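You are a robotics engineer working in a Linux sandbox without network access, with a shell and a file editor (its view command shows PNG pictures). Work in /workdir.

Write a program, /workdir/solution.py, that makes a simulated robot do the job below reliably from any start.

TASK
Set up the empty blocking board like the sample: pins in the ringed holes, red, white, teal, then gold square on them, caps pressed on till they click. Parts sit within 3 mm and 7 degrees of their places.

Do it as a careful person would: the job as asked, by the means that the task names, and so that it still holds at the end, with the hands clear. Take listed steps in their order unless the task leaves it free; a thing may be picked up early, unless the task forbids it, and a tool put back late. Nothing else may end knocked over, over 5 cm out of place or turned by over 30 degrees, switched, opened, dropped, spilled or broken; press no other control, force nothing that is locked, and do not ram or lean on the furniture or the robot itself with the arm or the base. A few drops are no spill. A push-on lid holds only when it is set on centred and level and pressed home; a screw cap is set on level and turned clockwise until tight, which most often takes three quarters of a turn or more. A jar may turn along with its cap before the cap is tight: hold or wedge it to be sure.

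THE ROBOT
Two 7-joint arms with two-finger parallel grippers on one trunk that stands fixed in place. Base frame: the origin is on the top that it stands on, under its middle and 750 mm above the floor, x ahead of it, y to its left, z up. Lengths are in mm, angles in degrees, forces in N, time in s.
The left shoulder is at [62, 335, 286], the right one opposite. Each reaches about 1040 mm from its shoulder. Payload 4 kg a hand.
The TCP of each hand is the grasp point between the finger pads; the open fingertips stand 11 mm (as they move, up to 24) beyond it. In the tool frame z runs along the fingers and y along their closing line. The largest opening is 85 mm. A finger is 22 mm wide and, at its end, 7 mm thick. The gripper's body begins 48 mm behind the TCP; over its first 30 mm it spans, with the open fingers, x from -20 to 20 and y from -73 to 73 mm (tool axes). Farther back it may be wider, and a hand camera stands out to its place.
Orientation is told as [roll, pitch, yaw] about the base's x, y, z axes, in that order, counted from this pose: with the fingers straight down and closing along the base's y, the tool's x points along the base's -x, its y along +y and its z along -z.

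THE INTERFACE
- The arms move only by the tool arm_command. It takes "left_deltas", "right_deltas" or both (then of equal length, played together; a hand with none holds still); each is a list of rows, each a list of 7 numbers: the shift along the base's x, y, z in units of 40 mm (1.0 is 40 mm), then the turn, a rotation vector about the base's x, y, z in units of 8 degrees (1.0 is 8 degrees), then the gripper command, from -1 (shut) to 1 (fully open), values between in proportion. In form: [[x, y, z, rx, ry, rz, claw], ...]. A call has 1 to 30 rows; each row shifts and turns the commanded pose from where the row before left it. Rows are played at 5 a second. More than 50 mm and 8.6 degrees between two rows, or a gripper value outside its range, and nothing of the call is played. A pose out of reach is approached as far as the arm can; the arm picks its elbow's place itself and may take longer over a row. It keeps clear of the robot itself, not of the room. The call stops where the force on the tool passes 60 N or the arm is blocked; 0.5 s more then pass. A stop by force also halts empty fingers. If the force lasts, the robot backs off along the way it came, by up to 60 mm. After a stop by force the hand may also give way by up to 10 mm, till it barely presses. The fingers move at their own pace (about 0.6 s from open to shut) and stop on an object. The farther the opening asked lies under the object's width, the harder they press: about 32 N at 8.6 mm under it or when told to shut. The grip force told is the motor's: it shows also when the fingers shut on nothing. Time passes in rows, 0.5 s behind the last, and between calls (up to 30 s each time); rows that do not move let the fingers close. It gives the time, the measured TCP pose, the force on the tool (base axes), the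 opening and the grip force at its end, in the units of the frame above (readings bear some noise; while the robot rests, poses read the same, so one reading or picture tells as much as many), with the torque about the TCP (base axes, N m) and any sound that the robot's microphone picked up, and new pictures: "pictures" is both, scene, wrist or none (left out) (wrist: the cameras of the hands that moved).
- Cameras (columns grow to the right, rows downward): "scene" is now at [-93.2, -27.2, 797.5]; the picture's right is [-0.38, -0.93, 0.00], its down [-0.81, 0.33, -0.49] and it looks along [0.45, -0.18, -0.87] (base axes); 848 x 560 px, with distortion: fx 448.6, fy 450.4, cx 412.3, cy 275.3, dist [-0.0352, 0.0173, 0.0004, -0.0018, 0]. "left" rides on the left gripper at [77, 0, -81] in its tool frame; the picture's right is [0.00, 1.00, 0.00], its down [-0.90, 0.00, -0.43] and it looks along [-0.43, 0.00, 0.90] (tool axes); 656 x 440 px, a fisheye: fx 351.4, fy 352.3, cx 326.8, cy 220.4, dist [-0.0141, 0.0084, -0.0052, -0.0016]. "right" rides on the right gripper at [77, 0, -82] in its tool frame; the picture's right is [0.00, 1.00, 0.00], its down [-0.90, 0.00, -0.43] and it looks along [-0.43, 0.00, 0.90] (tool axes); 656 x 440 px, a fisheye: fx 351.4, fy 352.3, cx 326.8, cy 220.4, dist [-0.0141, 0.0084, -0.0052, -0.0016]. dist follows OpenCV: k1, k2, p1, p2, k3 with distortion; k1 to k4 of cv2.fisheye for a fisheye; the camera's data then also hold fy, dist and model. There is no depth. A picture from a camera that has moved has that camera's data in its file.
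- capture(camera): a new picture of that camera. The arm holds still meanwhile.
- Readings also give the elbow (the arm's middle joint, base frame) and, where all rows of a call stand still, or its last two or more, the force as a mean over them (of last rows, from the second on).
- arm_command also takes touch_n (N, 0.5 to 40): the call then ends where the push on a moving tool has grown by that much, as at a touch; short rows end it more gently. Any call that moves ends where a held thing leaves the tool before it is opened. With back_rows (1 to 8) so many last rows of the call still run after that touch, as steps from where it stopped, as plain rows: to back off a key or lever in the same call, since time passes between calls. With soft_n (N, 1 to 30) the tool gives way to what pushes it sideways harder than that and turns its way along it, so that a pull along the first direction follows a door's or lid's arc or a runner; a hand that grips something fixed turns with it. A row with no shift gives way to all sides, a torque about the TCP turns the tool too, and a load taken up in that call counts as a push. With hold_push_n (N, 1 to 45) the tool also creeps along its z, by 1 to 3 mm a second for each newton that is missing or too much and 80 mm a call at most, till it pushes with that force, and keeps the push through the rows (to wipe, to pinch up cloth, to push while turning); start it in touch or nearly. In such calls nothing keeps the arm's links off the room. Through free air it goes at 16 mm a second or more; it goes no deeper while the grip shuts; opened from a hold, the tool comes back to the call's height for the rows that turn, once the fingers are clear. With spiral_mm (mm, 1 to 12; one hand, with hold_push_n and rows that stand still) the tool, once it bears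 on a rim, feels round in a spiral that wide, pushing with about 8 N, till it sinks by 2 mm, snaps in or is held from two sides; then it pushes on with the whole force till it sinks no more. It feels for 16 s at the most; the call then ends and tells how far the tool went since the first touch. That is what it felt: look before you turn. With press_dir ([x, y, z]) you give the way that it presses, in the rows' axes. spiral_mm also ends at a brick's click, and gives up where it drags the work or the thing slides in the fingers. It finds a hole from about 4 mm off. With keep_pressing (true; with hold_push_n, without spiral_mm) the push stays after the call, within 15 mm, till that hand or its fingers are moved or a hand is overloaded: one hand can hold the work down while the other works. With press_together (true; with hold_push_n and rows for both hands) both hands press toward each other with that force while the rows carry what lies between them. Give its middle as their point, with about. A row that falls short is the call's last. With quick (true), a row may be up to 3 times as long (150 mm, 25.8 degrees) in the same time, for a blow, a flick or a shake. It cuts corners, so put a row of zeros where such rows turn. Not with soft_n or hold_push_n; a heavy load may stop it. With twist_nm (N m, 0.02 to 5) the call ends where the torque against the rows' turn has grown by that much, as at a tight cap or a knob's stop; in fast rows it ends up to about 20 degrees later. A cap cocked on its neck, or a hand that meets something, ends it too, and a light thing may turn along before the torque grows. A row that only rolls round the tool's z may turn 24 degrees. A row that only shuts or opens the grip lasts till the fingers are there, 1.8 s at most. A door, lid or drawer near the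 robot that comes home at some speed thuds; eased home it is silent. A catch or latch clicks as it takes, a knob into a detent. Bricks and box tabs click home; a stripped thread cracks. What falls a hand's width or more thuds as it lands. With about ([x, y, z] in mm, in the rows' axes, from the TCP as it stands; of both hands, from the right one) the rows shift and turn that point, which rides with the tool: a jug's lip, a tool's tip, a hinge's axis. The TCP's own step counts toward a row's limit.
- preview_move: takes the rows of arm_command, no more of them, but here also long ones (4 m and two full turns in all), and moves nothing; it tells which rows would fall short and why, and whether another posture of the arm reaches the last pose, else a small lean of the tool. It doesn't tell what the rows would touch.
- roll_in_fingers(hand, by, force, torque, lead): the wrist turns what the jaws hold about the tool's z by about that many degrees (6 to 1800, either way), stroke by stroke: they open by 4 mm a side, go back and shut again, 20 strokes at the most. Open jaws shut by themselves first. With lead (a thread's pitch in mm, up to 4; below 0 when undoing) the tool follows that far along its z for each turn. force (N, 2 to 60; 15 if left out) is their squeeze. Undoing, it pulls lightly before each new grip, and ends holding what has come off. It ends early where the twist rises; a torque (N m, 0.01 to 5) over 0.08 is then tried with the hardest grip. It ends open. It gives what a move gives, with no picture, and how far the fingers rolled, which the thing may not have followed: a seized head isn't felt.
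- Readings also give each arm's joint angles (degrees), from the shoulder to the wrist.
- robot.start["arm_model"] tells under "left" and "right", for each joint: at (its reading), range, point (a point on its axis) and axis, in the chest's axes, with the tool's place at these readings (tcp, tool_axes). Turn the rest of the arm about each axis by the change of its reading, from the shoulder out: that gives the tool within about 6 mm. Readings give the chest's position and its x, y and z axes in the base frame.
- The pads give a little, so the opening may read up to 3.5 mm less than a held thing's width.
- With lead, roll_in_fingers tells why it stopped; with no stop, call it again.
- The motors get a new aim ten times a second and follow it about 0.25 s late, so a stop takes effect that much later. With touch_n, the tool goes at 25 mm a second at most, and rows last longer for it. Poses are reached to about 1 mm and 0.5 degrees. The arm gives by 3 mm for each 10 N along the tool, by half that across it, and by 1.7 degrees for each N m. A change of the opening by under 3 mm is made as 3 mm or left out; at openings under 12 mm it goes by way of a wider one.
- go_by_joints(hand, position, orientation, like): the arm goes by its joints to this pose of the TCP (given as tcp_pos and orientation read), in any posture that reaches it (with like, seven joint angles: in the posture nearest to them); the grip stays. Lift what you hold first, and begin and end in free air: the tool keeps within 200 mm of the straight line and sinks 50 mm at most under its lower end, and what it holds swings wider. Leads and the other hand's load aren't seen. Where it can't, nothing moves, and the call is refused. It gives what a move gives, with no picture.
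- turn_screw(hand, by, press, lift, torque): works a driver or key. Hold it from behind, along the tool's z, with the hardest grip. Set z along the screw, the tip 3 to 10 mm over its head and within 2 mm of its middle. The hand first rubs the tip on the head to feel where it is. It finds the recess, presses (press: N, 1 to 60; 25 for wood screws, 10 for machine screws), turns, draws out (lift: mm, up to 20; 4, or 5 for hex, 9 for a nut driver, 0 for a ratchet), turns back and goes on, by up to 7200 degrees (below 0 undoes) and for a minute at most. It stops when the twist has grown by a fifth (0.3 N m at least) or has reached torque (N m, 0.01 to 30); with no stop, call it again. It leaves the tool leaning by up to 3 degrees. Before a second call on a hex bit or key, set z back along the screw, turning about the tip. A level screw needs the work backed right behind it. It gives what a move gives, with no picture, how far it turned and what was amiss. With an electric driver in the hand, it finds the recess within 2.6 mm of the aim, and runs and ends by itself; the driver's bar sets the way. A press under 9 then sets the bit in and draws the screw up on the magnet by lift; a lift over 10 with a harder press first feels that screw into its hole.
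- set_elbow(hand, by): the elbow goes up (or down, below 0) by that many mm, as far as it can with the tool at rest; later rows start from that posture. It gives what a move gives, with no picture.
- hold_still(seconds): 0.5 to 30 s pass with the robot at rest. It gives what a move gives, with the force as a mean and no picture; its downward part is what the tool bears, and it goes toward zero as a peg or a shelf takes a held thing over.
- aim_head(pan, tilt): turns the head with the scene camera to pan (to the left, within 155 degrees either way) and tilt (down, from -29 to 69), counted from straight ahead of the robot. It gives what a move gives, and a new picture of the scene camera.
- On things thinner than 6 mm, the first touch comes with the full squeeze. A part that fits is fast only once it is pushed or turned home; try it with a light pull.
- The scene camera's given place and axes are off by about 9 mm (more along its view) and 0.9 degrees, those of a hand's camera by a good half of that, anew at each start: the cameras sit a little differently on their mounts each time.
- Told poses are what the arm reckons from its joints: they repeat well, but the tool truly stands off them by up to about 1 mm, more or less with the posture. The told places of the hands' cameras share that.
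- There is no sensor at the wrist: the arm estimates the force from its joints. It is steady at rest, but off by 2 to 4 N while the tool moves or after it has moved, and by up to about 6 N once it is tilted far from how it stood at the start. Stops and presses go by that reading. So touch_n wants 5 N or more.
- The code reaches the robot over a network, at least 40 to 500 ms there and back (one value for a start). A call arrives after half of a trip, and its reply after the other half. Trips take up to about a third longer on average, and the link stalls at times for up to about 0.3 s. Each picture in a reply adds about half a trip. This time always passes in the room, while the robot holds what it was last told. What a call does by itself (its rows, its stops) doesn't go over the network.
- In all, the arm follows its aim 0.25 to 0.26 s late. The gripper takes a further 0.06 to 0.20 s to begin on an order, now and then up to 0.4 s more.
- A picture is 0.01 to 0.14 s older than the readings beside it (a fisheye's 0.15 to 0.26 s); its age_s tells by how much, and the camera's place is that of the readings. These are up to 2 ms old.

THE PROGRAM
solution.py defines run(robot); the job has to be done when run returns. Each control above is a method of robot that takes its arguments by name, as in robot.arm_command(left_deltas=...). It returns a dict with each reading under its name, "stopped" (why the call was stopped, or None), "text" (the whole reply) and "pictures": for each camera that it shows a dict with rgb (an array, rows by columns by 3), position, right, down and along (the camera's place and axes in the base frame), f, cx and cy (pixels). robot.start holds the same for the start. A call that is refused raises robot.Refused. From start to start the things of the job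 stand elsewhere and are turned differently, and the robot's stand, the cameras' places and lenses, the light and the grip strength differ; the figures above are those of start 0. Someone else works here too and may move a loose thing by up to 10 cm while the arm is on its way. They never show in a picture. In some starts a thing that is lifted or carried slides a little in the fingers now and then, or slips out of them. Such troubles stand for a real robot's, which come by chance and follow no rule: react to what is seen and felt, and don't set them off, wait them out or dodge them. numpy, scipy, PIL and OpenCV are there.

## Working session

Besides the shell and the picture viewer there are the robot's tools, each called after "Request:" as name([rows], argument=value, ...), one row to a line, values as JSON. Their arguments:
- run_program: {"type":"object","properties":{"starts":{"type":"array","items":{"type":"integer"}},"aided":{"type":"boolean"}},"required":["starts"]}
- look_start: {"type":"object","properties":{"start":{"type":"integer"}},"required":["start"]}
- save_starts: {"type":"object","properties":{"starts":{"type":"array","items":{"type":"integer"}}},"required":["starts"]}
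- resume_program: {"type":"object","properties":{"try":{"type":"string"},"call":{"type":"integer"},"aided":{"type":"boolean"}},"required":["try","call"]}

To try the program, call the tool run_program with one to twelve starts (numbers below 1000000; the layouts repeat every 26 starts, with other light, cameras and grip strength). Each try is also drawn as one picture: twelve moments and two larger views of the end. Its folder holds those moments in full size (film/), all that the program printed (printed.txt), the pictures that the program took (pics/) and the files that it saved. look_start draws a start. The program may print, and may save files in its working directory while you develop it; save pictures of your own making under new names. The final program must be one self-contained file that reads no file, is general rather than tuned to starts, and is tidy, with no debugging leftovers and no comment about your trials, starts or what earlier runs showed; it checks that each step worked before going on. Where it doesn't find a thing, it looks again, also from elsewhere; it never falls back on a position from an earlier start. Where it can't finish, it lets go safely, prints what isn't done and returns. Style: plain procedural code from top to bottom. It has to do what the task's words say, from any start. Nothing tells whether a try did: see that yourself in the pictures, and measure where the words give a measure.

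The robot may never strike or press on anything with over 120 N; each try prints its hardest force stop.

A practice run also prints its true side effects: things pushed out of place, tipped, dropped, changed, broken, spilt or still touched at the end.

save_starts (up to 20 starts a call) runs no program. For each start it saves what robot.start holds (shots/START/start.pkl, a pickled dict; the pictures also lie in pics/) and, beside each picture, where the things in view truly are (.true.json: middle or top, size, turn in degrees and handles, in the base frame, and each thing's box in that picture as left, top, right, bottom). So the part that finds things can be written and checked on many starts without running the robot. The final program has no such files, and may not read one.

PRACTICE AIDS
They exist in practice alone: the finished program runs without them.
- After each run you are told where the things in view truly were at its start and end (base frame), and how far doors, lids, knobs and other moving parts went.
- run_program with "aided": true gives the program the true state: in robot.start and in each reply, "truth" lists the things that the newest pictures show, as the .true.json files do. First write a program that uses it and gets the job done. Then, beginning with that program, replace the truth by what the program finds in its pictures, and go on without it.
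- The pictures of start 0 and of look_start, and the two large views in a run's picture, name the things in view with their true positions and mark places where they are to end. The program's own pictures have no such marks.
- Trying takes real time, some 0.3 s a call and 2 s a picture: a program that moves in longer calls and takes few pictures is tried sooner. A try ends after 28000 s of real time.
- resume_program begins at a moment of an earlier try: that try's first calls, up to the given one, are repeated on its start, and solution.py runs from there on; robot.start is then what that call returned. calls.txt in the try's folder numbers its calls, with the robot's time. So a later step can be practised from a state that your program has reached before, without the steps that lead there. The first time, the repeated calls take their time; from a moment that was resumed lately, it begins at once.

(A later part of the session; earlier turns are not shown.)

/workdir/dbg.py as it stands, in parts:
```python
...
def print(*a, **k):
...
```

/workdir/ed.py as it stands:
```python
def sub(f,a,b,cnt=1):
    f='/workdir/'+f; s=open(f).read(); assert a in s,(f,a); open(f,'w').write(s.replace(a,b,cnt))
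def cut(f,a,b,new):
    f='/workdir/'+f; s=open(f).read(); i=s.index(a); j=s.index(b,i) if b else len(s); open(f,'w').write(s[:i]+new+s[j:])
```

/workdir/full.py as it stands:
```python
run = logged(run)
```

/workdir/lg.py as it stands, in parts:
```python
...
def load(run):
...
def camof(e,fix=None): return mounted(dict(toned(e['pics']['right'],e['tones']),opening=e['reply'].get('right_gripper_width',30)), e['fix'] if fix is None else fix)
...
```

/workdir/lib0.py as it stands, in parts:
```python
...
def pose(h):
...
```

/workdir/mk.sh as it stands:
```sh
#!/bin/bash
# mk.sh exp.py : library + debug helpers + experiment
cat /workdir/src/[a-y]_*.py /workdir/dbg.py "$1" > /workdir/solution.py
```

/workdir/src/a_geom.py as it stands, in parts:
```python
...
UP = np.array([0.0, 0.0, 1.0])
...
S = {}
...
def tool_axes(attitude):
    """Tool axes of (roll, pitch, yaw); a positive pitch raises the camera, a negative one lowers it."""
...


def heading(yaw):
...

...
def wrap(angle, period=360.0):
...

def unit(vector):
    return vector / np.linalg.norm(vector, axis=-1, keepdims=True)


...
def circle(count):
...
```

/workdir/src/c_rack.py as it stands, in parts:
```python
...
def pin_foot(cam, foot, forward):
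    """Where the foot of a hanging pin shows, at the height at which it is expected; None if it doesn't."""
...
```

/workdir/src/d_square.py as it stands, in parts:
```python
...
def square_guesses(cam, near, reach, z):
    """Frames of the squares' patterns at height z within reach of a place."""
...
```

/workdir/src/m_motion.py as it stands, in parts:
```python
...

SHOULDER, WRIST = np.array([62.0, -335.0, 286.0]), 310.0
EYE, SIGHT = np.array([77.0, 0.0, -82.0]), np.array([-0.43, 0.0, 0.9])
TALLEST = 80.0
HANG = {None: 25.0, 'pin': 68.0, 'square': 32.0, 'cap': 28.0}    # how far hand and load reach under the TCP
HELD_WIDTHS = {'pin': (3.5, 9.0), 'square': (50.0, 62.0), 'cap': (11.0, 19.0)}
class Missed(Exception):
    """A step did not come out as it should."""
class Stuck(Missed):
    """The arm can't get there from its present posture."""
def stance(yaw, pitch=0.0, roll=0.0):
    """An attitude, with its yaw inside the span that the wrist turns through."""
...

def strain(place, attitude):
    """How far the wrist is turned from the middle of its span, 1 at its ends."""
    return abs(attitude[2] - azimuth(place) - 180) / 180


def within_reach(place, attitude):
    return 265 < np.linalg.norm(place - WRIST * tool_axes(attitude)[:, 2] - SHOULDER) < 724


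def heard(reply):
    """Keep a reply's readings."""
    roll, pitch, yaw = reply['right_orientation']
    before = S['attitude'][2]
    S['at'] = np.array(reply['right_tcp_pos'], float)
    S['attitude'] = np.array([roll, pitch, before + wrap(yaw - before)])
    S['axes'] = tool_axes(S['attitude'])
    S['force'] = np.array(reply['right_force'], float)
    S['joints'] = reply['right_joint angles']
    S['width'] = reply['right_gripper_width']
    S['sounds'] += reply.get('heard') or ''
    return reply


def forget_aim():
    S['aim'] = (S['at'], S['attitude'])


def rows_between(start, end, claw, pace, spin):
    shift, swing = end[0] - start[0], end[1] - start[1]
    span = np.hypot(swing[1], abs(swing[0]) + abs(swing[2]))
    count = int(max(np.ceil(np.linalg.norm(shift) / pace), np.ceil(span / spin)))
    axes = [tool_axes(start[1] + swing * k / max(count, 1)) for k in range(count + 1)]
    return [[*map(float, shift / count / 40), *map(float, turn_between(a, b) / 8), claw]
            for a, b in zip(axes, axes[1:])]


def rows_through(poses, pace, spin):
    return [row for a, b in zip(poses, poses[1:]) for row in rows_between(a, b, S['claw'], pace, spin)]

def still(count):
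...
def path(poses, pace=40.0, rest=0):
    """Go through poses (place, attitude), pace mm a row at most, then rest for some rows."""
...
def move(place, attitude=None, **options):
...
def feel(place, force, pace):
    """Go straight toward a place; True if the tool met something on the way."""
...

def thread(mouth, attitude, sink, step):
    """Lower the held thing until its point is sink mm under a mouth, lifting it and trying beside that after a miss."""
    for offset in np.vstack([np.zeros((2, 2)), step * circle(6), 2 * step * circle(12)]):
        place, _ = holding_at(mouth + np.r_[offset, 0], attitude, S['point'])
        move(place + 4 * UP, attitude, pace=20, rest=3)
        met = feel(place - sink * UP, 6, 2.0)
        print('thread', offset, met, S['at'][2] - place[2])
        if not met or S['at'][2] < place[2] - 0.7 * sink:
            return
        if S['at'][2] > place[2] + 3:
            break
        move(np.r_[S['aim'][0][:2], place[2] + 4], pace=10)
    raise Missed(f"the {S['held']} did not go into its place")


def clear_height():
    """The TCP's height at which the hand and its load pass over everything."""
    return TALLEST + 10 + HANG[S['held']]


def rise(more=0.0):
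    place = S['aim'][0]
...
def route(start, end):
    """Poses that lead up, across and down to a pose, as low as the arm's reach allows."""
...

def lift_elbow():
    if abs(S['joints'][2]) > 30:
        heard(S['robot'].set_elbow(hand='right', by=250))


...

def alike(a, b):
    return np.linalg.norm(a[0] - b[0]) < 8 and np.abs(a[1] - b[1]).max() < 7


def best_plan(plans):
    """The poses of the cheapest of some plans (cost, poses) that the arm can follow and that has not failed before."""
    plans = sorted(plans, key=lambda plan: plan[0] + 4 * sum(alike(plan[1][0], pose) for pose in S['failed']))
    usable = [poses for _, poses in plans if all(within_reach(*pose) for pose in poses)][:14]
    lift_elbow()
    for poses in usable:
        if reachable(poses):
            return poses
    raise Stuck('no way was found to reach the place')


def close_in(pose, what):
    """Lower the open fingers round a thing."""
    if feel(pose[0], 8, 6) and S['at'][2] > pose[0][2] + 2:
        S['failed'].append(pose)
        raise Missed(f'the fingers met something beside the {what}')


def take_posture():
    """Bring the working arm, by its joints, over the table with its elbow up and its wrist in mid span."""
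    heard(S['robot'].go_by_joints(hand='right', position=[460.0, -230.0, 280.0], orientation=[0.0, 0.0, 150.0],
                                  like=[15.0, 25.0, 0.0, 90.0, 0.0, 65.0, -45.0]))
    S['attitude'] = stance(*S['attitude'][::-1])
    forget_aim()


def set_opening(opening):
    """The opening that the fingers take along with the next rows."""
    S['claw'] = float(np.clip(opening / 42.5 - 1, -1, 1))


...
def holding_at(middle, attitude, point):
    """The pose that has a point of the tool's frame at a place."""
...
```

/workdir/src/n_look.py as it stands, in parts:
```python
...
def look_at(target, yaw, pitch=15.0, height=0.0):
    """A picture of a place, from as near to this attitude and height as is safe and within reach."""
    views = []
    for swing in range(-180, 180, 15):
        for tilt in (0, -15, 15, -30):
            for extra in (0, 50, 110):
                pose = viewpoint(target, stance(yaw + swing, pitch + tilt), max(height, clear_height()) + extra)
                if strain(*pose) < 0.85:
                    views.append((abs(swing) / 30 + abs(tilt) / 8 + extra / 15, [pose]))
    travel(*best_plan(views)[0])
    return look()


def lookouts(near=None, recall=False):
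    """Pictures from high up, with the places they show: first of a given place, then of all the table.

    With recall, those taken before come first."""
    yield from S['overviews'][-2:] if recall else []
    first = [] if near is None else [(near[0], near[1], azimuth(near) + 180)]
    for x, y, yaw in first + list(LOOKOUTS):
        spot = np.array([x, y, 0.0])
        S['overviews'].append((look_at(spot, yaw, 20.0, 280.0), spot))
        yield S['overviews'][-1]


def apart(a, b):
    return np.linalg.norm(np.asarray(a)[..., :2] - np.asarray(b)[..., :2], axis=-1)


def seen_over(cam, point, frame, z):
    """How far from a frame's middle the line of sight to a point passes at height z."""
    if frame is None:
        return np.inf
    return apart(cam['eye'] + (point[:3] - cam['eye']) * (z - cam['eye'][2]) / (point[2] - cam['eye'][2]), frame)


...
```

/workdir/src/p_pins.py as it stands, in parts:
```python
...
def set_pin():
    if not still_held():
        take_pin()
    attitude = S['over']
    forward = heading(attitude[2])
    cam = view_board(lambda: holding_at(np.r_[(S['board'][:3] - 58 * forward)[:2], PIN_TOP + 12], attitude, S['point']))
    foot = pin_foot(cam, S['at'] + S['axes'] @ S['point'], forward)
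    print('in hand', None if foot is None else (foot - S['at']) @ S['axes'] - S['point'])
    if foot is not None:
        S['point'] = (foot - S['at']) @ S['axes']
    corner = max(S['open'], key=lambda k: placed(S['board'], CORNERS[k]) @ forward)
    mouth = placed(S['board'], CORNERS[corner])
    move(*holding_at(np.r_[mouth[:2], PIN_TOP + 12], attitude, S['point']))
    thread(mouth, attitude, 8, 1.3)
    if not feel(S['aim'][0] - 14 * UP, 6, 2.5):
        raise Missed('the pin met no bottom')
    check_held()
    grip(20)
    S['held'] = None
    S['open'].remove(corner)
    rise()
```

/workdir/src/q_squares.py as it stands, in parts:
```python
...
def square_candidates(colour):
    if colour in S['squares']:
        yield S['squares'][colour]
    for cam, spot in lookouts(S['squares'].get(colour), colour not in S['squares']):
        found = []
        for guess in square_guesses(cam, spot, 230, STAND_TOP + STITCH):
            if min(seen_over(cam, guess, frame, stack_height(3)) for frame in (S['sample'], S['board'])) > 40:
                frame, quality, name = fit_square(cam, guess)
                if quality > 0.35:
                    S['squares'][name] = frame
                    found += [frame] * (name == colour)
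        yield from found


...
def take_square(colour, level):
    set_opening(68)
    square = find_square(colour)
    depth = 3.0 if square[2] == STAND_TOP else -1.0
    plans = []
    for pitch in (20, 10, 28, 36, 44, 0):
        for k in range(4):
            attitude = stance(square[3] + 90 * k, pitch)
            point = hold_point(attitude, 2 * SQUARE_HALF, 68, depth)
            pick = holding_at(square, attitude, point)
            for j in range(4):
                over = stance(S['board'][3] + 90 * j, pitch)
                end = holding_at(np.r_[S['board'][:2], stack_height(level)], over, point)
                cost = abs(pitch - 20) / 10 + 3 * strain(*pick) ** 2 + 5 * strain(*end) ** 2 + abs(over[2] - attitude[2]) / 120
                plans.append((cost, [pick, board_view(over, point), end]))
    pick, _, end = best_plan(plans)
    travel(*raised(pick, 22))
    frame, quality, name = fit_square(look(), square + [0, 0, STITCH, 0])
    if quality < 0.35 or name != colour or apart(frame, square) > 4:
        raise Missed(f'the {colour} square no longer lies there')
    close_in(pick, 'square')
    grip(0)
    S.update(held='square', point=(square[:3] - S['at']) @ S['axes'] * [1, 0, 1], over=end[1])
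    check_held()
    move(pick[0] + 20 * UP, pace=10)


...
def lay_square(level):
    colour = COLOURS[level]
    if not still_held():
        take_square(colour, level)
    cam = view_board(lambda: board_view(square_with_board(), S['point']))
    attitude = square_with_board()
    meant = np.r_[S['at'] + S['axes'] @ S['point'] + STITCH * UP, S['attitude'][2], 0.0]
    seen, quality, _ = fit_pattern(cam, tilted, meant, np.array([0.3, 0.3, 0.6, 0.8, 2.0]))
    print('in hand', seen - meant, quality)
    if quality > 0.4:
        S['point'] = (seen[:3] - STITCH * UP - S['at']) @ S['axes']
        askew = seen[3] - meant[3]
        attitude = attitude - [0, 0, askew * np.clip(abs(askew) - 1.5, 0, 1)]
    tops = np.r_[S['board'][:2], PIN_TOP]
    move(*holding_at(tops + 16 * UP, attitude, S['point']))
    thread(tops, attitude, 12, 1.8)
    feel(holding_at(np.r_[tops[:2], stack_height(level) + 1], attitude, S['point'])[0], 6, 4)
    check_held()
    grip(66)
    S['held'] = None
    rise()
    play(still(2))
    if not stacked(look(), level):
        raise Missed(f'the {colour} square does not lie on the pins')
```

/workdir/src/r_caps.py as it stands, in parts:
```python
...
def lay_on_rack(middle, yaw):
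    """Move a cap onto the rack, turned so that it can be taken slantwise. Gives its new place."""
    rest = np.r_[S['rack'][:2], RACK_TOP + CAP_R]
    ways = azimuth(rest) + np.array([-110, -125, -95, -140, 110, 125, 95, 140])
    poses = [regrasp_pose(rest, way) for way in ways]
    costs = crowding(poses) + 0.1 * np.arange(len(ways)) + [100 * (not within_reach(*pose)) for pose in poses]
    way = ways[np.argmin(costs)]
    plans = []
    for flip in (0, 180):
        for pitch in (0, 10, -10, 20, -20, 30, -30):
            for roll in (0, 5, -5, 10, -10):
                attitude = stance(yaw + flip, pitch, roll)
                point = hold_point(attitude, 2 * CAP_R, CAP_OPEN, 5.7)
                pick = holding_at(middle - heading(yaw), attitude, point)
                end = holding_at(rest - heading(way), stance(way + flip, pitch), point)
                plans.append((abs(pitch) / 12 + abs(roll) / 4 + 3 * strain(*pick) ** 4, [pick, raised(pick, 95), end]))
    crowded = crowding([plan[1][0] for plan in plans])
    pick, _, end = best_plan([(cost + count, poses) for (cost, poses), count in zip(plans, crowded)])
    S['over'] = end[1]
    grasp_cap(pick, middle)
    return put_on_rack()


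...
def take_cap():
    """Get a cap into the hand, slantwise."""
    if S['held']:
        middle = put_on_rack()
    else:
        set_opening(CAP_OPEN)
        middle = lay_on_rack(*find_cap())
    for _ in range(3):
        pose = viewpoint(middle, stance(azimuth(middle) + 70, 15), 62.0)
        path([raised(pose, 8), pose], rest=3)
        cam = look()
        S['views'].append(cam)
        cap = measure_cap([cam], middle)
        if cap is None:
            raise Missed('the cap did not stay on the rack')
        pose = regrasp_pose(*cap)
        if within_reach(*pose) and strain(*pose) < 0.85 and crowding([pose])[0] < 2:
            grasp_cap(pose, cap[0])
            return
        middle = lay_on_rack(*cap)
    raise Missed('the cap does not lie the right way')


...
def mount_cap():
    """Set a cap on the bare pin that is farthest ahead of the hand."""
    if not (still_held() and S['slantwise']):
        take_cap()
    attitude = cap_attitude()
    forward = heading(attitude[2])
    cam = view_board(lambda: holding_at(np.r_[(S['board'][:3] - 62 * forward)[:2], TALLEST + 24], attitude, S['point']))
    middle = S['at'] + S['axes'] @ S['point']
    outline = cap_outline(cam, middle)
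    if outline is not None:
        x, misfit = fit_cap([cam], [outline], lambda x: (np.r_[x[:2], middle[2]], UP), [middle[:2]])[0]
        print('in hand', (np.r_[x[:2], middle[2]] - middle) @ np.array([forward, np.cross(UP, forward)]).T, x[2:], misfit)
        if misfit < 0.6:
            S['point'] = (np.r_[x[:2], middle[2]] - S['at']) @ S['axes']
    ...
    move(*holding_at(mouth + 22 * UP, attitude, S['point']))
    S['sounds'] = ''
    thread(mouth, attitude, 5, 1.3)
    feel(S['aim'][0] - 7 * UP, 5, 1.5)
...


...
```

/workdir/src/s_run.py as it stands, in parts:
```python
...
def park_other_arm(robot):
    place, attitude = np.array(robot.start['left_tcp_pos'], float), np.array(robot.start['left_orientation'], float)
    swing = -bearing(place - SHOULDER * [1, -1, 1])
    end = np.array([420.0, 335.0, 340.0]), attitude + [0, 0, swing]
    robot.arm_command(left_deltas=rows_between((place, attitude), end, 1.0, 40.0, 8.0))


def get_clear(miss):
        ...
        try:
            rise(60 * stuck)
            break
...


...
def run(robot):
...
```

View /tmp/a.png

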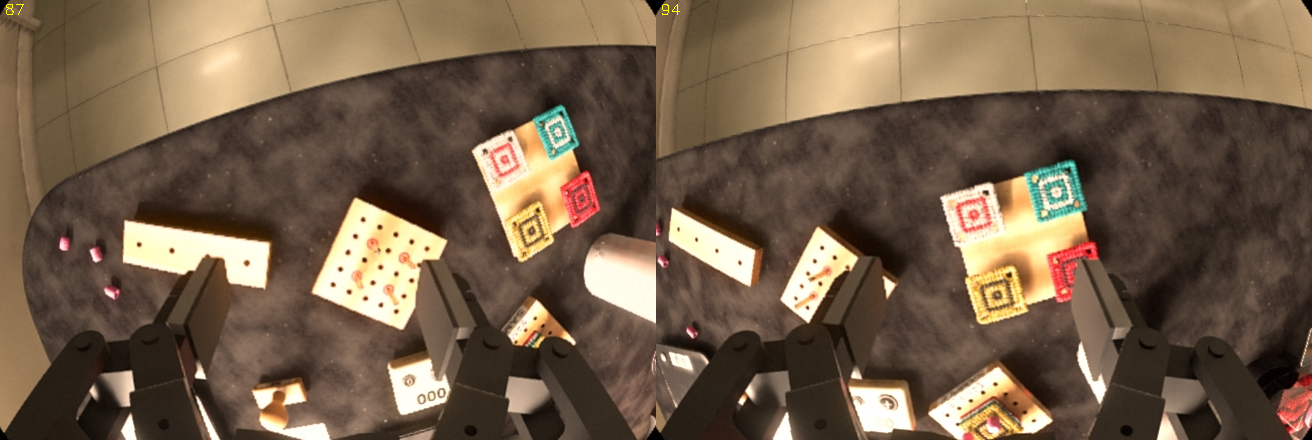

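```bash
cd /workdir && cp -r src old/src_v2 && python3 - <<'E'
from ed import *
f='src/m_motion.py'
sub(f,'''SHOULDER, WRIST = np.array([62.0, -335.0, 286.0]), 310.0
''','''SHOULDER = np.array([62.0, -335.0, 286.0])
UPPER_ARM, FOREARM, WRIST = 421.0, 314.0, 310.0
SWIVELS = np.radians(np.arange(-50, 51, 10.0))[:, None]
''')
cut(f,'def strain(','def heard(','''def within_reach(place, attitude):
    return 262 < np.linalg.norm(place - WRIST * tool_axes(attitude)[:, 2] - SHOULDER) < 724


def twist(start, end, axis):
    return np.degrees(np.arctan2((np.cross(start, end) * axis).sum(-1), (start * end).sum(-1)))


def posture(place, attitude):
    """The easiest elbow-up posture for a pose: its strain (1 with the wrist at its ends), joint angles and elbow."""
    axes = tool_axes(attitude)
    span = place - WRIST * axes[:, 2] - SHOULDER
    length, way = np.linalg.norm(span), unit(span)
    along = min((UPPER_ARM ** 2 - FOREARM ** 2 + length ** 2) / (2 * length), UPPER_ARM - 1)
    side = unit(np.cross(UP, way))
    out = np.cos(SWIVELS) * np.cross(way, side) + np.sin(SWIVELS) * side
    elbows = along * way + np.sqrt(UPPER_ARM ** 2 - along ** 2) * out
    upper, fore = unit(elbows), unit(span - elbows)
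    second, fourth, sixth = unit(np.cross(UP, upper)), unit(np.cross(upper, fore)), unit(np.cross(fore, axes[:, 2]))
    second *= np.sign(second @ side + 1e-9)[:, None]
    joints = np.stack([twist(heading(90), second, UP), twist(UP, upper, second), twist(second, fourth, -upper),
                       twist(upper, fore, fourth), twist(fourth, sixth, -fore), twist(fore, axes[:, 2], sixth),
                       twist(sixth, -axes[:, 1], -axes[:, 2])], -1)
    strains = (np.abs(joints[:, 4:]) / [175, 117, 175]).max(-1)
    best = np.argmin(strains ** 6 + 0.5 * SWIVELS[:, 0] ** 2)
    return strains[best], joints[best], SHOULDER + elbows[best]


def strain(place, attitude):
    return posture(place, attitude)[0] if within_reach(place, attitude) else np.inf


''')
sub(f,"    S['joints'] = reply['right_joint angles']\n","    S['elbow'] = np.array(reply['right_elbow'], float)\n")
cut(f,'def thread(','def clear_height(','''def thread(mouth, attitude, sink, step):
    """Lower the held thing until its point is sink mm into a mouth, lifting it and trying beside that after a miss."""
    offsets = list(np.vstack([np.zeros((1, 2)), step * circle(6), 2 * step * circle(12)]))
    stops = []
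    for _ in range(len(offsets)):
        offset = offsets.pop(0)
        place, _ = holding_at(mouth + np.r_[offset, 0], attitude, S['point'])
        move(place + 13 * UP, attitude, pace=20, rest=3)
        S['sounds'] = ''
        met = feel(place - sink * UP, 6, 2.0)
        stop = S['at'][2] - place[2]
        print('thread', offset, met, stop, S['sounds'])
        if not met or 'snap' in S['sounds'] or stop < max([0] + [height for height, _ in stops]) - 0.7 * sink:
            return
        stops.append((stop, offset))
        offsets[:0] = [spot for height, spot in stops if height < stop - 0.7 * sink][:1]
        move(np.r_[S['aim'][0][:2], place[2] + 13], pace=10)
    raise Missed(f"the {S['held']} did not go into its place")


''')
cut(f,'def lift_elbow(','def alike(','''def rehearse(poses):
    """What the arm would fall short of on a way through these poses; empty if nothing."""
    pace, spin = 60.0, 12.0
    while len(rows_through([S['aim']] + poses, pace, spin)) > 30:
        pace, spin = 1.2 * pace, 1.2 * spin
    text = S['robot'].preview_move(right_deltas=rows_through([S['aim']] + poses, pace, spin) or still(1))['text']
    return text if 'would fall short' in text else ''


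def swing(place, attitude):
    """Go by the joints, high over the table, into the easiest posture for a pose."""
    try:
        heard(S['robot'].go_by_joints(hand='right', position=place.tolist(), orientation=wrap(attitude).tolist(),
                                      like=posture(place, attitude)[1].tolist()))
    except S['robot'].Refused:
        raise Stuck('the arm found no way') from None
    S['attitude'][2] = attitude[2] + wrap(S['attitude'][2] - attitude[2])
    forget_aim()


def travel(place, attitude, rest=3):
    """Go to a pose over the top of everything: in a line where the arm can, else by its joints."""
    poses = route(S['aim'], (place, attitude))
    try:
        if np.linalg.norm(S['elbow'] - posture(*S['aim'])[2]) > 110 or rehearse(poses):
            rise(SAG)
            poses = [(place, attitude)]
            swing(np.r_[place[:2], max(place[2], clear_height() + SAG)], attitude)
        path(poses, rest=rest)
    except Missed:
        S['failed'].append((place, attitude))
        raise


''')
cut(f,'def alike(','def set_opening(','''def alike(a, b):
    return apart(a[0], b[0]) < 8 and np.abs(a[1] - b[1]).max() < 7


def best_plan(plans):
    """The poses of the cheapest of some plans (cost, poses) that the arm can take with ease and that has not failed."""
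    rated = []
    for cost, poses in plans:
        strains = np.array([strain(*pose) for pose in poses])
        if strains.max() < 0.97:
            failures = sum(alike(pose, other) for pose in poses for other in S['failed'])
            rated.append((cost + 4 * (strains ** 6).sum() + 4 * failures, poses))
    for _, poses in sorted(rated, key=lambda plan: plan[0])[:14]:
        trouble = rehearse(route(S['aim'], poses[0]))
        if not trouble or 'another posture of the arm reaches' in trouble:
            return poses
    raise Stuck('no way was found to reach the place')


def close_in(pose, what):
    """Lower the open fingers round a thing."""
    feel(pose[0], 8, 6)
    if np.linalg.norm(S['at'] - pose[0]) > 2.5 or np.abs(S['attitude'] - pose[1]).max() > 2:
        S['failed'].append(pose)
        raise Missed(f'the fingers did not get round the {what}')


def take_posture():
    """Bring the working arm over the table with its elbow up and its wrist in mid span."""
    swing(np.array([460.0, -230.0, 280.0]), stance(150.0))


''')
sub(f,"TALLEST = 80.0\n","TALLEST, SAG = 80.0, 55.0\n")
sub('src/a_geom.py','''def unit(vector):''','''def apart(a, b):
    return np.linalg.norm(np.asarray(a)[..., :2] - np.asarray(b)[..., :2], axis=-1)


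def unit(vector):''')
f='src/n_look.py'
cut(f,'def apart(','def seen_over(','')
sub(f,'''                if strain(*pose) < 0.85:
                    views.append((abs(swing) / 30 + abs(tilt) / 8 + extra / 15, [pose]))
''','''                views.append((abs(swerve) / 30 + abs(tilt) / 8 + extra / 15, [pose]))
''')
sub(f,'for swing in range(-180, 180, 15):','for swerve in range(-180, 180, 20):')
sub(f,'stance(yaw + swing, pitch','stance(yaw + swerve, pitch')
sub(f,'look_at(spot, yaw, 20.0, 280.0)','look_at(spot + 40 * heading(yaw), yaw, 20.0, 280.0)')
sub('src/s_run.py','swing = -bearing','swerve = -bearing'); sub('src/s_run.py','[0, 0, swing]','[0, 0, swerve]')
sub('src/s_run.py','rise(60 * stuck)','rise(SAG * stuck)')
f='src/m_motion.py'
sub(f,'''    shift, swing = end[0] - start[0], end[1] - start[1]
    span = np.hypot(swing[1], abs(swing[0]) + abs(swing[2]))''','''    shift, change = end[0] - start[0], end[1] - start[1]
    span = np.hypot(change[1], abs(change[0]) + abs(change[2]))''')
sub(f,'start[1] + swing * k','start[1] + change * k')
f='src/p_pins.py'
sub(f,"forward = heading(attitude[2])","forward = -heading(attitude[2])")
sub(f,'''    foot = pin_foot(cam, S['at'] + S['axes'] @ S['point'], forward)
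    print('in hand', None if foot is None else (foot - S['at']) @ S['axes'] - S['point'])
    if foot is not None:
        S['point'] = (foot - S['at']) @ S['axes']
''','''    meant = S['at'] + S['axes'] @ S['point']
    foot = pin_foot(cam, meant, forward)
    print('in hand', None if foot is None else (foot - meant) @ S['axes'])
    if foot is not None:
        # A pin that has slid along its length shows like one that hangs ahead or behind.
        ahead = (foot - meant) @ forward
        kept = 0.5 * ahead * (abs(ahead) < 1.3)
        foot = cam['eye'] + (foot - cam['eye']) * (1 + (kept - ahead) / ((foot - cam['eye']) @ forward))
        S['point'] = (np.r_[foot[:2], meant[2] if kept else foot[2]] - S['at']) @ S['axes']
''')
f='src/q_squares.py'
sub(f,'square_guesses(cam, spot, 230,','square_guesses(cam, spot, 300,')
sub(f,"abs(pitch - 20) / 10 + 3 * strain(*pick) ** 2 + 5 * strain(*end) ** 2 + abs(over[2] - attitude[2]) / 120","abs(pitch - 20) / 10 + abs(over[2] - attitude[2]) / 120")
sub(f,"move(*holding_at(tops + 16 * UP","move(*holding_at(tops + 18 * UP")
f='src/r_caps.py'
sub(f,"forward = heading(attitude[2])","forward = -heading(attitude[2])")
sub(f," + 3 * strain(*pick) ** 4","")
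sub(f,"within_reach(*pose) and strain(*pose) < 0.85","strain(*pose) < 0.9")
sub(f,"    S['sounds'] = ''\n    thread(","    thread(")
E
grep -n "lift_elbow\|reachable\|S\['joints'\]" src/*.py; python3 - <<'E'
import os; os.chdir('/workdir')
from lg import *
import cProfile,pstats
L=load('014_start5'); cam=camof(L[87])
cProfile.run('square_guesses(cam,np.array([440,-190]),300,21.3)','/tmp/p'); pstats.Stats('/tmp/p').sort_stats('tottime').print_stats(5)
L=pickle.load(open('runs/014_start9/log.pkl','rb'))
for e in L[::20]:
    r=e['reply']
    if 'right_elbow' in r:
        s,J,E=posture(np.array(r['right_tcp_pos']),np.array(r['right_orientation']))
        print(e['n'],'%.2f %.0f'%(s,np.linalg.norm(E-r['right_elbow'])),J.round(),np.round(r['right_joint angles']))
E
```

```text
Sat Dec 26 08:47:05 2026    /tmp/p

         1586 function calls in 7.235 seconds

   Ordered by: internal time
   List reduced from 108 to 5 due to restriction <5>

   ncalls  tottime  percall  cumtime  percall filename:lineno(function)
       45    6.660    0.148    6.660    0.148 {filter2D}
      167    0.265    0.002    0.265    0.002 {method 'reduce' of 'numpy.ufunc' objects}
       73    0.105    0.001    0.105    0.001 {built-in method numpy.array}
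        1    0.066    0.066    0.067    0.067 /workdir/src/a_geom.py:55(placed)
        1    0.036    0.036    7.232    7.232 /workdir/src/d_square.py:28(square_guesses)


1 0.81 10 [  22.   27.   61.   82.  -23.   84. -141.] [  21.   25.   60.   83.  -21.   84. -142.]
41 0.43 73 [ 35.  27.  -0. 126.  -0.  27. -76.] [  15.   30.  -26.  125.   25.   30. -101.]
61 0.42 46 [ 32.  28.  -0. 118.  -0.  34. -73.] [ 19.  29. -16. 118.  14.  35. -86.]
81 0.51 43 [ 34.  54.   0.  66.   0.  60. -76.] [ 27.  55. -14.  66.  14.  61. -84.]
101 0.39 42 [ 27.  19.  -0. 117.   0.  44. -69.] [ 11.  21. -20. 116.  10.  44. -78.]
121 0.75 74 [  80.   53.   39.  100.    3.   65. -131.] [  69.   47.   21.  101.   17.   66. -144.]
141 0.49 271 [-14. -11.   0. 130. -23.  57.  87.] [ 78. -37.  55. 131.  22.  56.  26.]
161 0.70 49 [-74.  25. -47. 133.   3.  41. 122.] [112. -22. 148. 133.  -4.  42. 137.]
201 0.46 9 [-13.  35. -36. 130.  -0.  17.  81.] [163. -35. 147. 131.  -5.  17.  90.]
261 0.58 49 [  40.   53.   12.   73.  -12.   55. -102.] [  32.   53.   -3.   74.    3.   54. -112.]
281 0.11 33 [ 31.  14.  -0. 138.   1.  13.  -2.] [ 50.  14.  24. 139. -27.  14.  29.]
301 0.11 19 [ 31.  14.   0. 138.   1.  13.  -1.] [ 42.  14.  14. 139. -16.  14.  18.]
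321 0.38 46 [ 31.  -7.  -0. 122.  -0.  45.   0.] [ 71. -10.  36. 123.  10.  46. -10.]
341 0.38 38 [ 31.  -7.  -0. 122.   0.  45.  -0.] [ 66. -10.  31. 123.   9.  45.  -8.]
401 0.39 77 [ 31.  -7.   0. 122.  -0.  45.  -0.] [ 87. -14.  47. 123.  17.  47. -18.]
```

```bash
cd /workdir && python3 - <<'E'
from ed import *
sub('src/p_pins.py',"meant[2] if kept else foot[2]]","min(meant[2], foot[2])]")
E
./mk.sh full.py && python3 -c "import ast;ast.parse(open('solution.py').read())"
```

```text
(no output)
```

Request:
run_program(starts=[0,5,6,12], aided=true)

```text
start 0: the program ran to its end; ended at 607 s after 412 calls; force stops 0; side effects: none; picture: runs/015_start0/film.png
truly, at the start (base frame, mm): blocking board middle [412.0, -201.0, 11.0], turned -132.0 degrees; blocking pin middle [465.0, -52.0, 36.0], turned 13.0 degrees; blocking pin middle [509.0, -42.0, 36.0], turned 13.0 degrees; blocking pin middle [553.0, -31.0, 36.0], turned 13.0 degrees; blocking pin middle [596.0, -21.0, 36.0], turned 13.0 degrees; granny square middle [245.0, -388.0, 19.0], turned 50.0 degrees; granny square middle [372.0, -377.0, 19.0], turned 50.0 degrees; granny square middle [314.0, -446.0, 19.0], turned 50.0 degrees; granny square middle [303.0, -319.0, 19.0], turned 50.0 degrees; pin cap middle [510.0, -177.0, 7.0], turned -140.0 degrees; pin cap middle [272.0, -143.0, 7.0], turned -117.0 degrees; pin cap middle [255.0, -189.0, 7.0], turned 52.0 degrees; pin cap middle [501.0, -289.0, 7.0], turned 95.0 degrees; pin rack middle [531.0, -36.0, 10.0], turned 13.0 degrees; drying stand middle [308.0, -383.0, 8.0], turned 50.0 degrees; rubber stamp middle [382.0, 28.0, 39.0], turned 45.0 degrees
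truly, at the end (base frame, mm): blocking board middle [413.0, -201.0, 11.0], turned -132.0 degrees; blocking pin middle [413.0, -228.0, 38.0], turned 14.0 degrees; blocking pin middle [439.0, -200.0, 38.0], turned 2.0 degrees; blocking pin middle [385.0, -203.0, 38.0], turned 13.0 degrees; blocking pin middle [411.0, -174.0, 38.0], turned 14.0 degrees; granny square middle [412.0, -201.0, 25.0], turned 48.0 degrees; granny square middle [413.0, -201.0, 31.0], turned -42.0 degrees; granny square middle [413.0, -201.0, 37.0], turned 48.0 degrees; granny square middle [413.0, -201.0, 43.0], turned 48.0 degrees; pin cap middle [413.0, -228.0, 69.0], turned 137.0 degrees; pin cap middle [385.0, -203.0, 69.0], turned 154.0 degrees; pin cap middle [411.0, -174.0, 69.0], turned 106.0 degrees; pin cap middle [439.0, -200.0, 69.0], turned 105.0 degrees; zero key middle [260.0, -72.0, 25.0], slid to -0.0 (shut 0.0, open 2.0); count key middle [232.0, -100.0, 25.0], slid to -0.0 (shut 0.0, open 2.0); pin rack middle [531.0, -37.0, 10.0], turned 14.0 degrees
truly, parts that move: zero key slides from 0 (shut) to 2 (open) mm: -0 at the start, -0 to -0 on the way, -0 at the end; count key slides from 0 (shut) to 2 (open) mm: -0 at the start, -0 to -0 on the way, -0 at the end; kitchen scale tare button slides from 0 (shut) to 2 (open) mm: -0 at the start, -0 to -0 on the way, -0 at the end
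Done.
real 1012

start 5: the program ran to its end; ended at 882 s after 633 calls; force stops 0; side effects: none; picture: runs/015_start5/film.png
truly, at the start (base frame, mm): blocking board middle [365.0, -173.0, 11.0], turned -84.0 degrees; blocking pin middle [494.0, -103.0, 36.0], turned 22.0 degrees; blocking pin middle [535.0, -86.0, 36.0], turned 22.0 degrees; blocking pin middle [577.0, -69.0, 36.0], turned 22.0 degrees; blocking pin middle [618.0, -52.0, 36.0], turned 22.0 degrees; granny square middle [175.0, -372.0, 19.0], turned 56.0 degrees; granny square middle [299.0, -346.0, 19.0], turned 56.0 degrees; granny square middle [250.0, -421.0, 19.0], turned 56.0 degrees; granny square middle [224.0, -297.0, 19.0], turned 56.0 degrees; pin cap middle [733.0, 20.0, 7.0], turned -78.0 degrees; pin cap middle [634.0, 33.0, 7.0], turned 9.0 degrees; pin cap middle [524.0, 86.0, 7.0], turned 10.0 degrees; pin cap middle [674.0, 1.0, 7.0], turned 139.0 degrees; drying stand middle [237.0, -359.0, 8.0], turned 56.0 degrees; kitchen scale tare button middle [559.0, 197.0, 19.0], slid to -0.0 (shut 0.0, open 2.0); rubber stamp middle [382.0, 28.0, 39.0], turned 45.0 degrees
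truly, at the end (base frame, mm): blocking board middle [365.0, -173.0, 11.0], turned -84.0 degrees; blocking pin middle [386.0, -190.0, 38.0], turned 22.0 degrees; blocking pin middle [348.0, -194.0, 38.0], turned 22.0 degrees; blocking pin middle [382.0, -153.0, 38.0], turned 22.0 degrees; blocking pin middle [344.0, -156.0, 38.0], turned 22.0 degrees; granny square middle [365.0, -173.0, 25.0], turned 6.0 degrees; granny square middle [365.0, -173.0, 31.0], turned 6.0 degrees; granny square middle [365.0, -173.0, 37.0], turned 6.0 degrees; granny square middle [365.0, -173.0, 43.0], turned 6.0 degrees; pin cap middle [386.0, -190.0, 69.0], turned 111.0 degrees; pin cap middle [348.0, -194.0, 69.0], turned 115.0 degrees; pin cap middle [524.0, 86.0, 7.0], turned 10.0 degrees; pin cap middle [555.0, -79.0, 27.0], turned 49.0 degrees; pin rack middle [554.0, -78.0, 10.0], turned 22.0 degrees; rubber stamp middle [382.0, 28.0, 39.0], turned 45.0 degrees; kitchen scale tare button middle [559.0, 197.0, 19.0], slid to -0.0 (shut 0.0, open 2.0)
truly, parts that move: kitchen scale tare button slides from 0 (shut) to 2 (open) mm: -0 at the start, -0 to -0 on the way, -0 at the end; press lever turns from 0 (shut) to 65 (open) degrees: -0 at the start, -0 to -0 on the way, -0 at the end; zero key slides from 0 (shut) to 2 (open) mm: -0 at the start, -0 to -0 on the way, -0 at the end; count key slides from 0 (shut) to 2 (open) mm: -0 at the start, -0 to -0 on the way, -0 at the end
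Trying again: the cap no longer lies there.
Trying again: the cap no longer lies there.
Trying again: the cap no longer lies there.
Trying again: the cap no longer lies there.
Trying again: the cap no longer lies there.
Trying again: the cap no longer lies there.
Trying again: the cap no longer lies there.
Trying again: the cap no longer lies there.
Traceback Traceback (most recent call last):
  File "solution.py", line 1480, in inner
    job(Logged(robot))
    ~~~^^^^^^^^^^^^^^^
  File "solution.py", line 1440, in run
    persist(press_cap, persist(mount_cap))
                       ~~~~~~~^^^^^^^^^^^
  File "solution.py", line 1418, in persist
    return step(*details)
  File "solution.py", line 1348, in mount_cap
    take_cap()
    ~~~~~~~~^^
  File "solution.py", line 1335, in take_cap
    grasp_cap(pose, cap[0])
    ~~~~~~~~~^^^^^^^^^^^^^^
  File "solution.py", line 1263, in grasp_cap
    raise Missed('the cap no longer lies there')
<run_path>.Missed: the cap no longer lies there

real 1453

start 6: the program ran to its end; ended at 738 s after 474 calls; force stops 0; side effects: none; picture: runs/015_start6/film.png
truly, at the start (base frame, mm): blocking board middle [435.0, -237.0, 11.0], turned -78.0 degrees; blocking pin middle [488.0, -18.0, 36.0], turned 33.0 degrees; blocking pin middle [526.0, 6.0, 36.0], turned 33.0 degrees; blocking pin middle [564.0, 31.0, 36.0], turned 33.0 degrees; blocking pin middle [602.0, 55.0, 36.0], turned 33.0 degrees; granny square middle [219.0, -392.0, 19.0], turned 81.0 degrees; granny square middle [322.0, -317.0, 19.0], turned 81.0 degrees; granny square middle [307.0, -406.0, 19.0], turned 81.0 degrees; granny square middle [233.0, -303.0, 19.0], turned 81.0 degrees; pin cap middle [314.0, -53.0, 7.0], turned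 -49.0 degrees; pin cap middle [331.0, -161.0, 7.0], turned -117.0 degrees; pin cap middle [354.0, -29.0, 7.0], turned 131.0 degrees; pin cap middle [626.0, -4.0, 7.0], turned -13.0 degrees; rubber stamp middle [382.0, 28.0, 39.0], turned 45.0 degrees; index card middle [290.0, 120.0, 0.0], turned 135.0 degrees; zero key middle [260.0, -72.0, 25.0], slid to -0.0 (shut 0.0, open 2.0)
truly, at the end (base frame, mm): blocking board middle [435.0, -237.0, 11.0], turned -78.0 degrees; blocking pin middle [457.0, -252.0, 38.0], turned 32.0 degrees; blocking pin middle [420.0, -259.0, 38.0], turned 33.0 degrees; blocking pin middle [450.0, -214.0, 38.0], turned 33.0 degrees; blocking pin middle [413.0, -222.0, 38.0], turned 33.0 degrees; granny square middle [436.0, -236.0, 25.0], turned 12.0 degrees; granny square middle [435.0, -237.0, 31.0], turned 102.0 degrees; granny square middle [435.0, -237.0, 37.0], turned 102.0 degrees; granny square middle [435.0, -236.0, 43.0], turned 102.0 degrees; pin cap middle [413.0, -222.0, 69.0], turned 98.0 degrees; pin cap middle [420.0, -259.0, 69.0], turned 92.0 degrees; pin cap middle [450.0, -214.0, 69.0], turned 82.0 degrees; pin cap middle [457.0, -252.0, 69.0], turned 132.0 degrees; zero key middle [260.0, -72.0, 25.0], slid to -0.0 (shut 0.0, open 2.0); drying stand middle [270.0, -354.0, 8.0], turned 81.0 degrees; count key middle [232.0, -100.0, 25.0], slid to -0.0 (shut 0.0, open 2.0)
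truly, parts that move: zero key slides from 0 (shut) to 2 (open) mm: -0 at the start, -0 to -0 on the way, -0 at the end; press lever turns from 0 (shut) to 65 (open) degrees: -0 at the start, -0 to -0 on the way, -0 at the end; count key slides from 0 (shut) to 2 (open) mm: -0 at the start, -0 to -0 on the way, -0 at the end; kitchen scale tare button slides from 0 (shut) to 2 (open) mm: -0 at the start, -0 to -0 on the way, -0 at the end
Trying again: the arm found no way.
Trying again: the arm found no way.
Trying again: the cap no longer lies there.
Done.
real 1248

start 12: the program ran to its end; ended at 568 s after 402 calls; force stops 0; side effects: none; picture: runs/015_start12/film.png
truly, at the start (base frame, mm): blocking board middle [356.0, -184.0, 11.0], turned 158.0 degrees; blocking pin middle [500.0, -102.0, 36.0], turned 43.0 degrees; blocking pin middle [533.0, -71.0, 36.0], turned 43.0 degrees; blocking pin middle [566.0, -41.0, 36.0], turned 43.0 degrees; blocking pin middle [599.0, -10.0, 36.0], turned 43.0 degrees; granny square middle [193.0, -337.0, 19.0], turned 42.0 degrees; granny square middle [320.0, -343.0, 19.0], turned 42.0 degrees; granny square middle [253.0, -403.0, 19.0], turned 42.0 degrees; granny square middle [259.0, -276.0, 19.0], turned 42.0 degrees; pin cap middle [457.0, -266.0, 7.0], turned -95.0 degrees; pin cap middle [597.0, -195.0, 7.0], turned -72.0 degrees; pin cap middle [365.0, -54.0, 7.0], turned -169.0 degrees; pin cap middle [447.0, 69.0, 7.0], turned -38.0 degrees; pin rack middle [549.0, -56.0, 10.0], turned 43.0 degrees; rubber stamp middle [382.0, 28.0, 39.0], turned 45.0 degrees; drying stand middle [256.0, -340.0, 8.0], turned 42.0 degrees
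truly, at the end (base frame, mm): blocking board middle [356.0, -184.0, 11.0], turned 158.0 degrees; blocking pin middle [367.0, -209.0, 38.0], turned 42.0 degrees; blocking pin middle [381.0, -174.0, 38.0], turned 42.0 degrees; blocking pin middle [332.0, -195.0, 38.0], turned 42.0 degrees; blocking pin middle [347.0, -159.0, 38.0], turned 42.0 degrees; granny square middle [356.0, -184.0, 25.0], turned 158.0 degrees; granny square middle [357.0, -184.0, 31.0], turned 158.0 degrees; granny square middle [357.0, -184.0, 37.0], turned 158.0 degrees; granny square middle [357.0, -183.0, 43.0], turned 158.0 degrees; pin cap middle [332.0, -194.0, 70.0], turned 146.0 degrees; pin cap middle [367.0, -209.0, 70.0], turned 148.0 degrees; pin cap middle [381.0, -174.0, 69.0], turned 109.0 degrees; pin cap middle [348.0, -159.0, 69.0], turned -160.0 degrees; zero key middle [260.0, -72.0, 25.0], slid to -0.0 (shut 0.0, open 2.0); count key middle [232.0, -100.0, 25.0], slid to -0.0 (shut 0.0, open 2.0); row counter middle [233.0, -78.0, 12.0], turned 45.0 degrees
truly, parts that move: press ram slides from 0 (shut) to 24 (open) mm: -0 at the start, -0 to -0 on the way, -0 at the end; zero key slides from 0 (shut) to 2 (open) mm: -0 at the start, -0 to -0 on the way, -0 at the end; count key slides from 0 (shut) to 2 (open) mm: -0 at the start, -0 to -0 on the way, -0 at the end; kitchen scale tare button slides from 0 (shut) to 2 (open) mm: -0 at the start, -0 to -0 on the way, -0 at the end
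Done.
real 966
```

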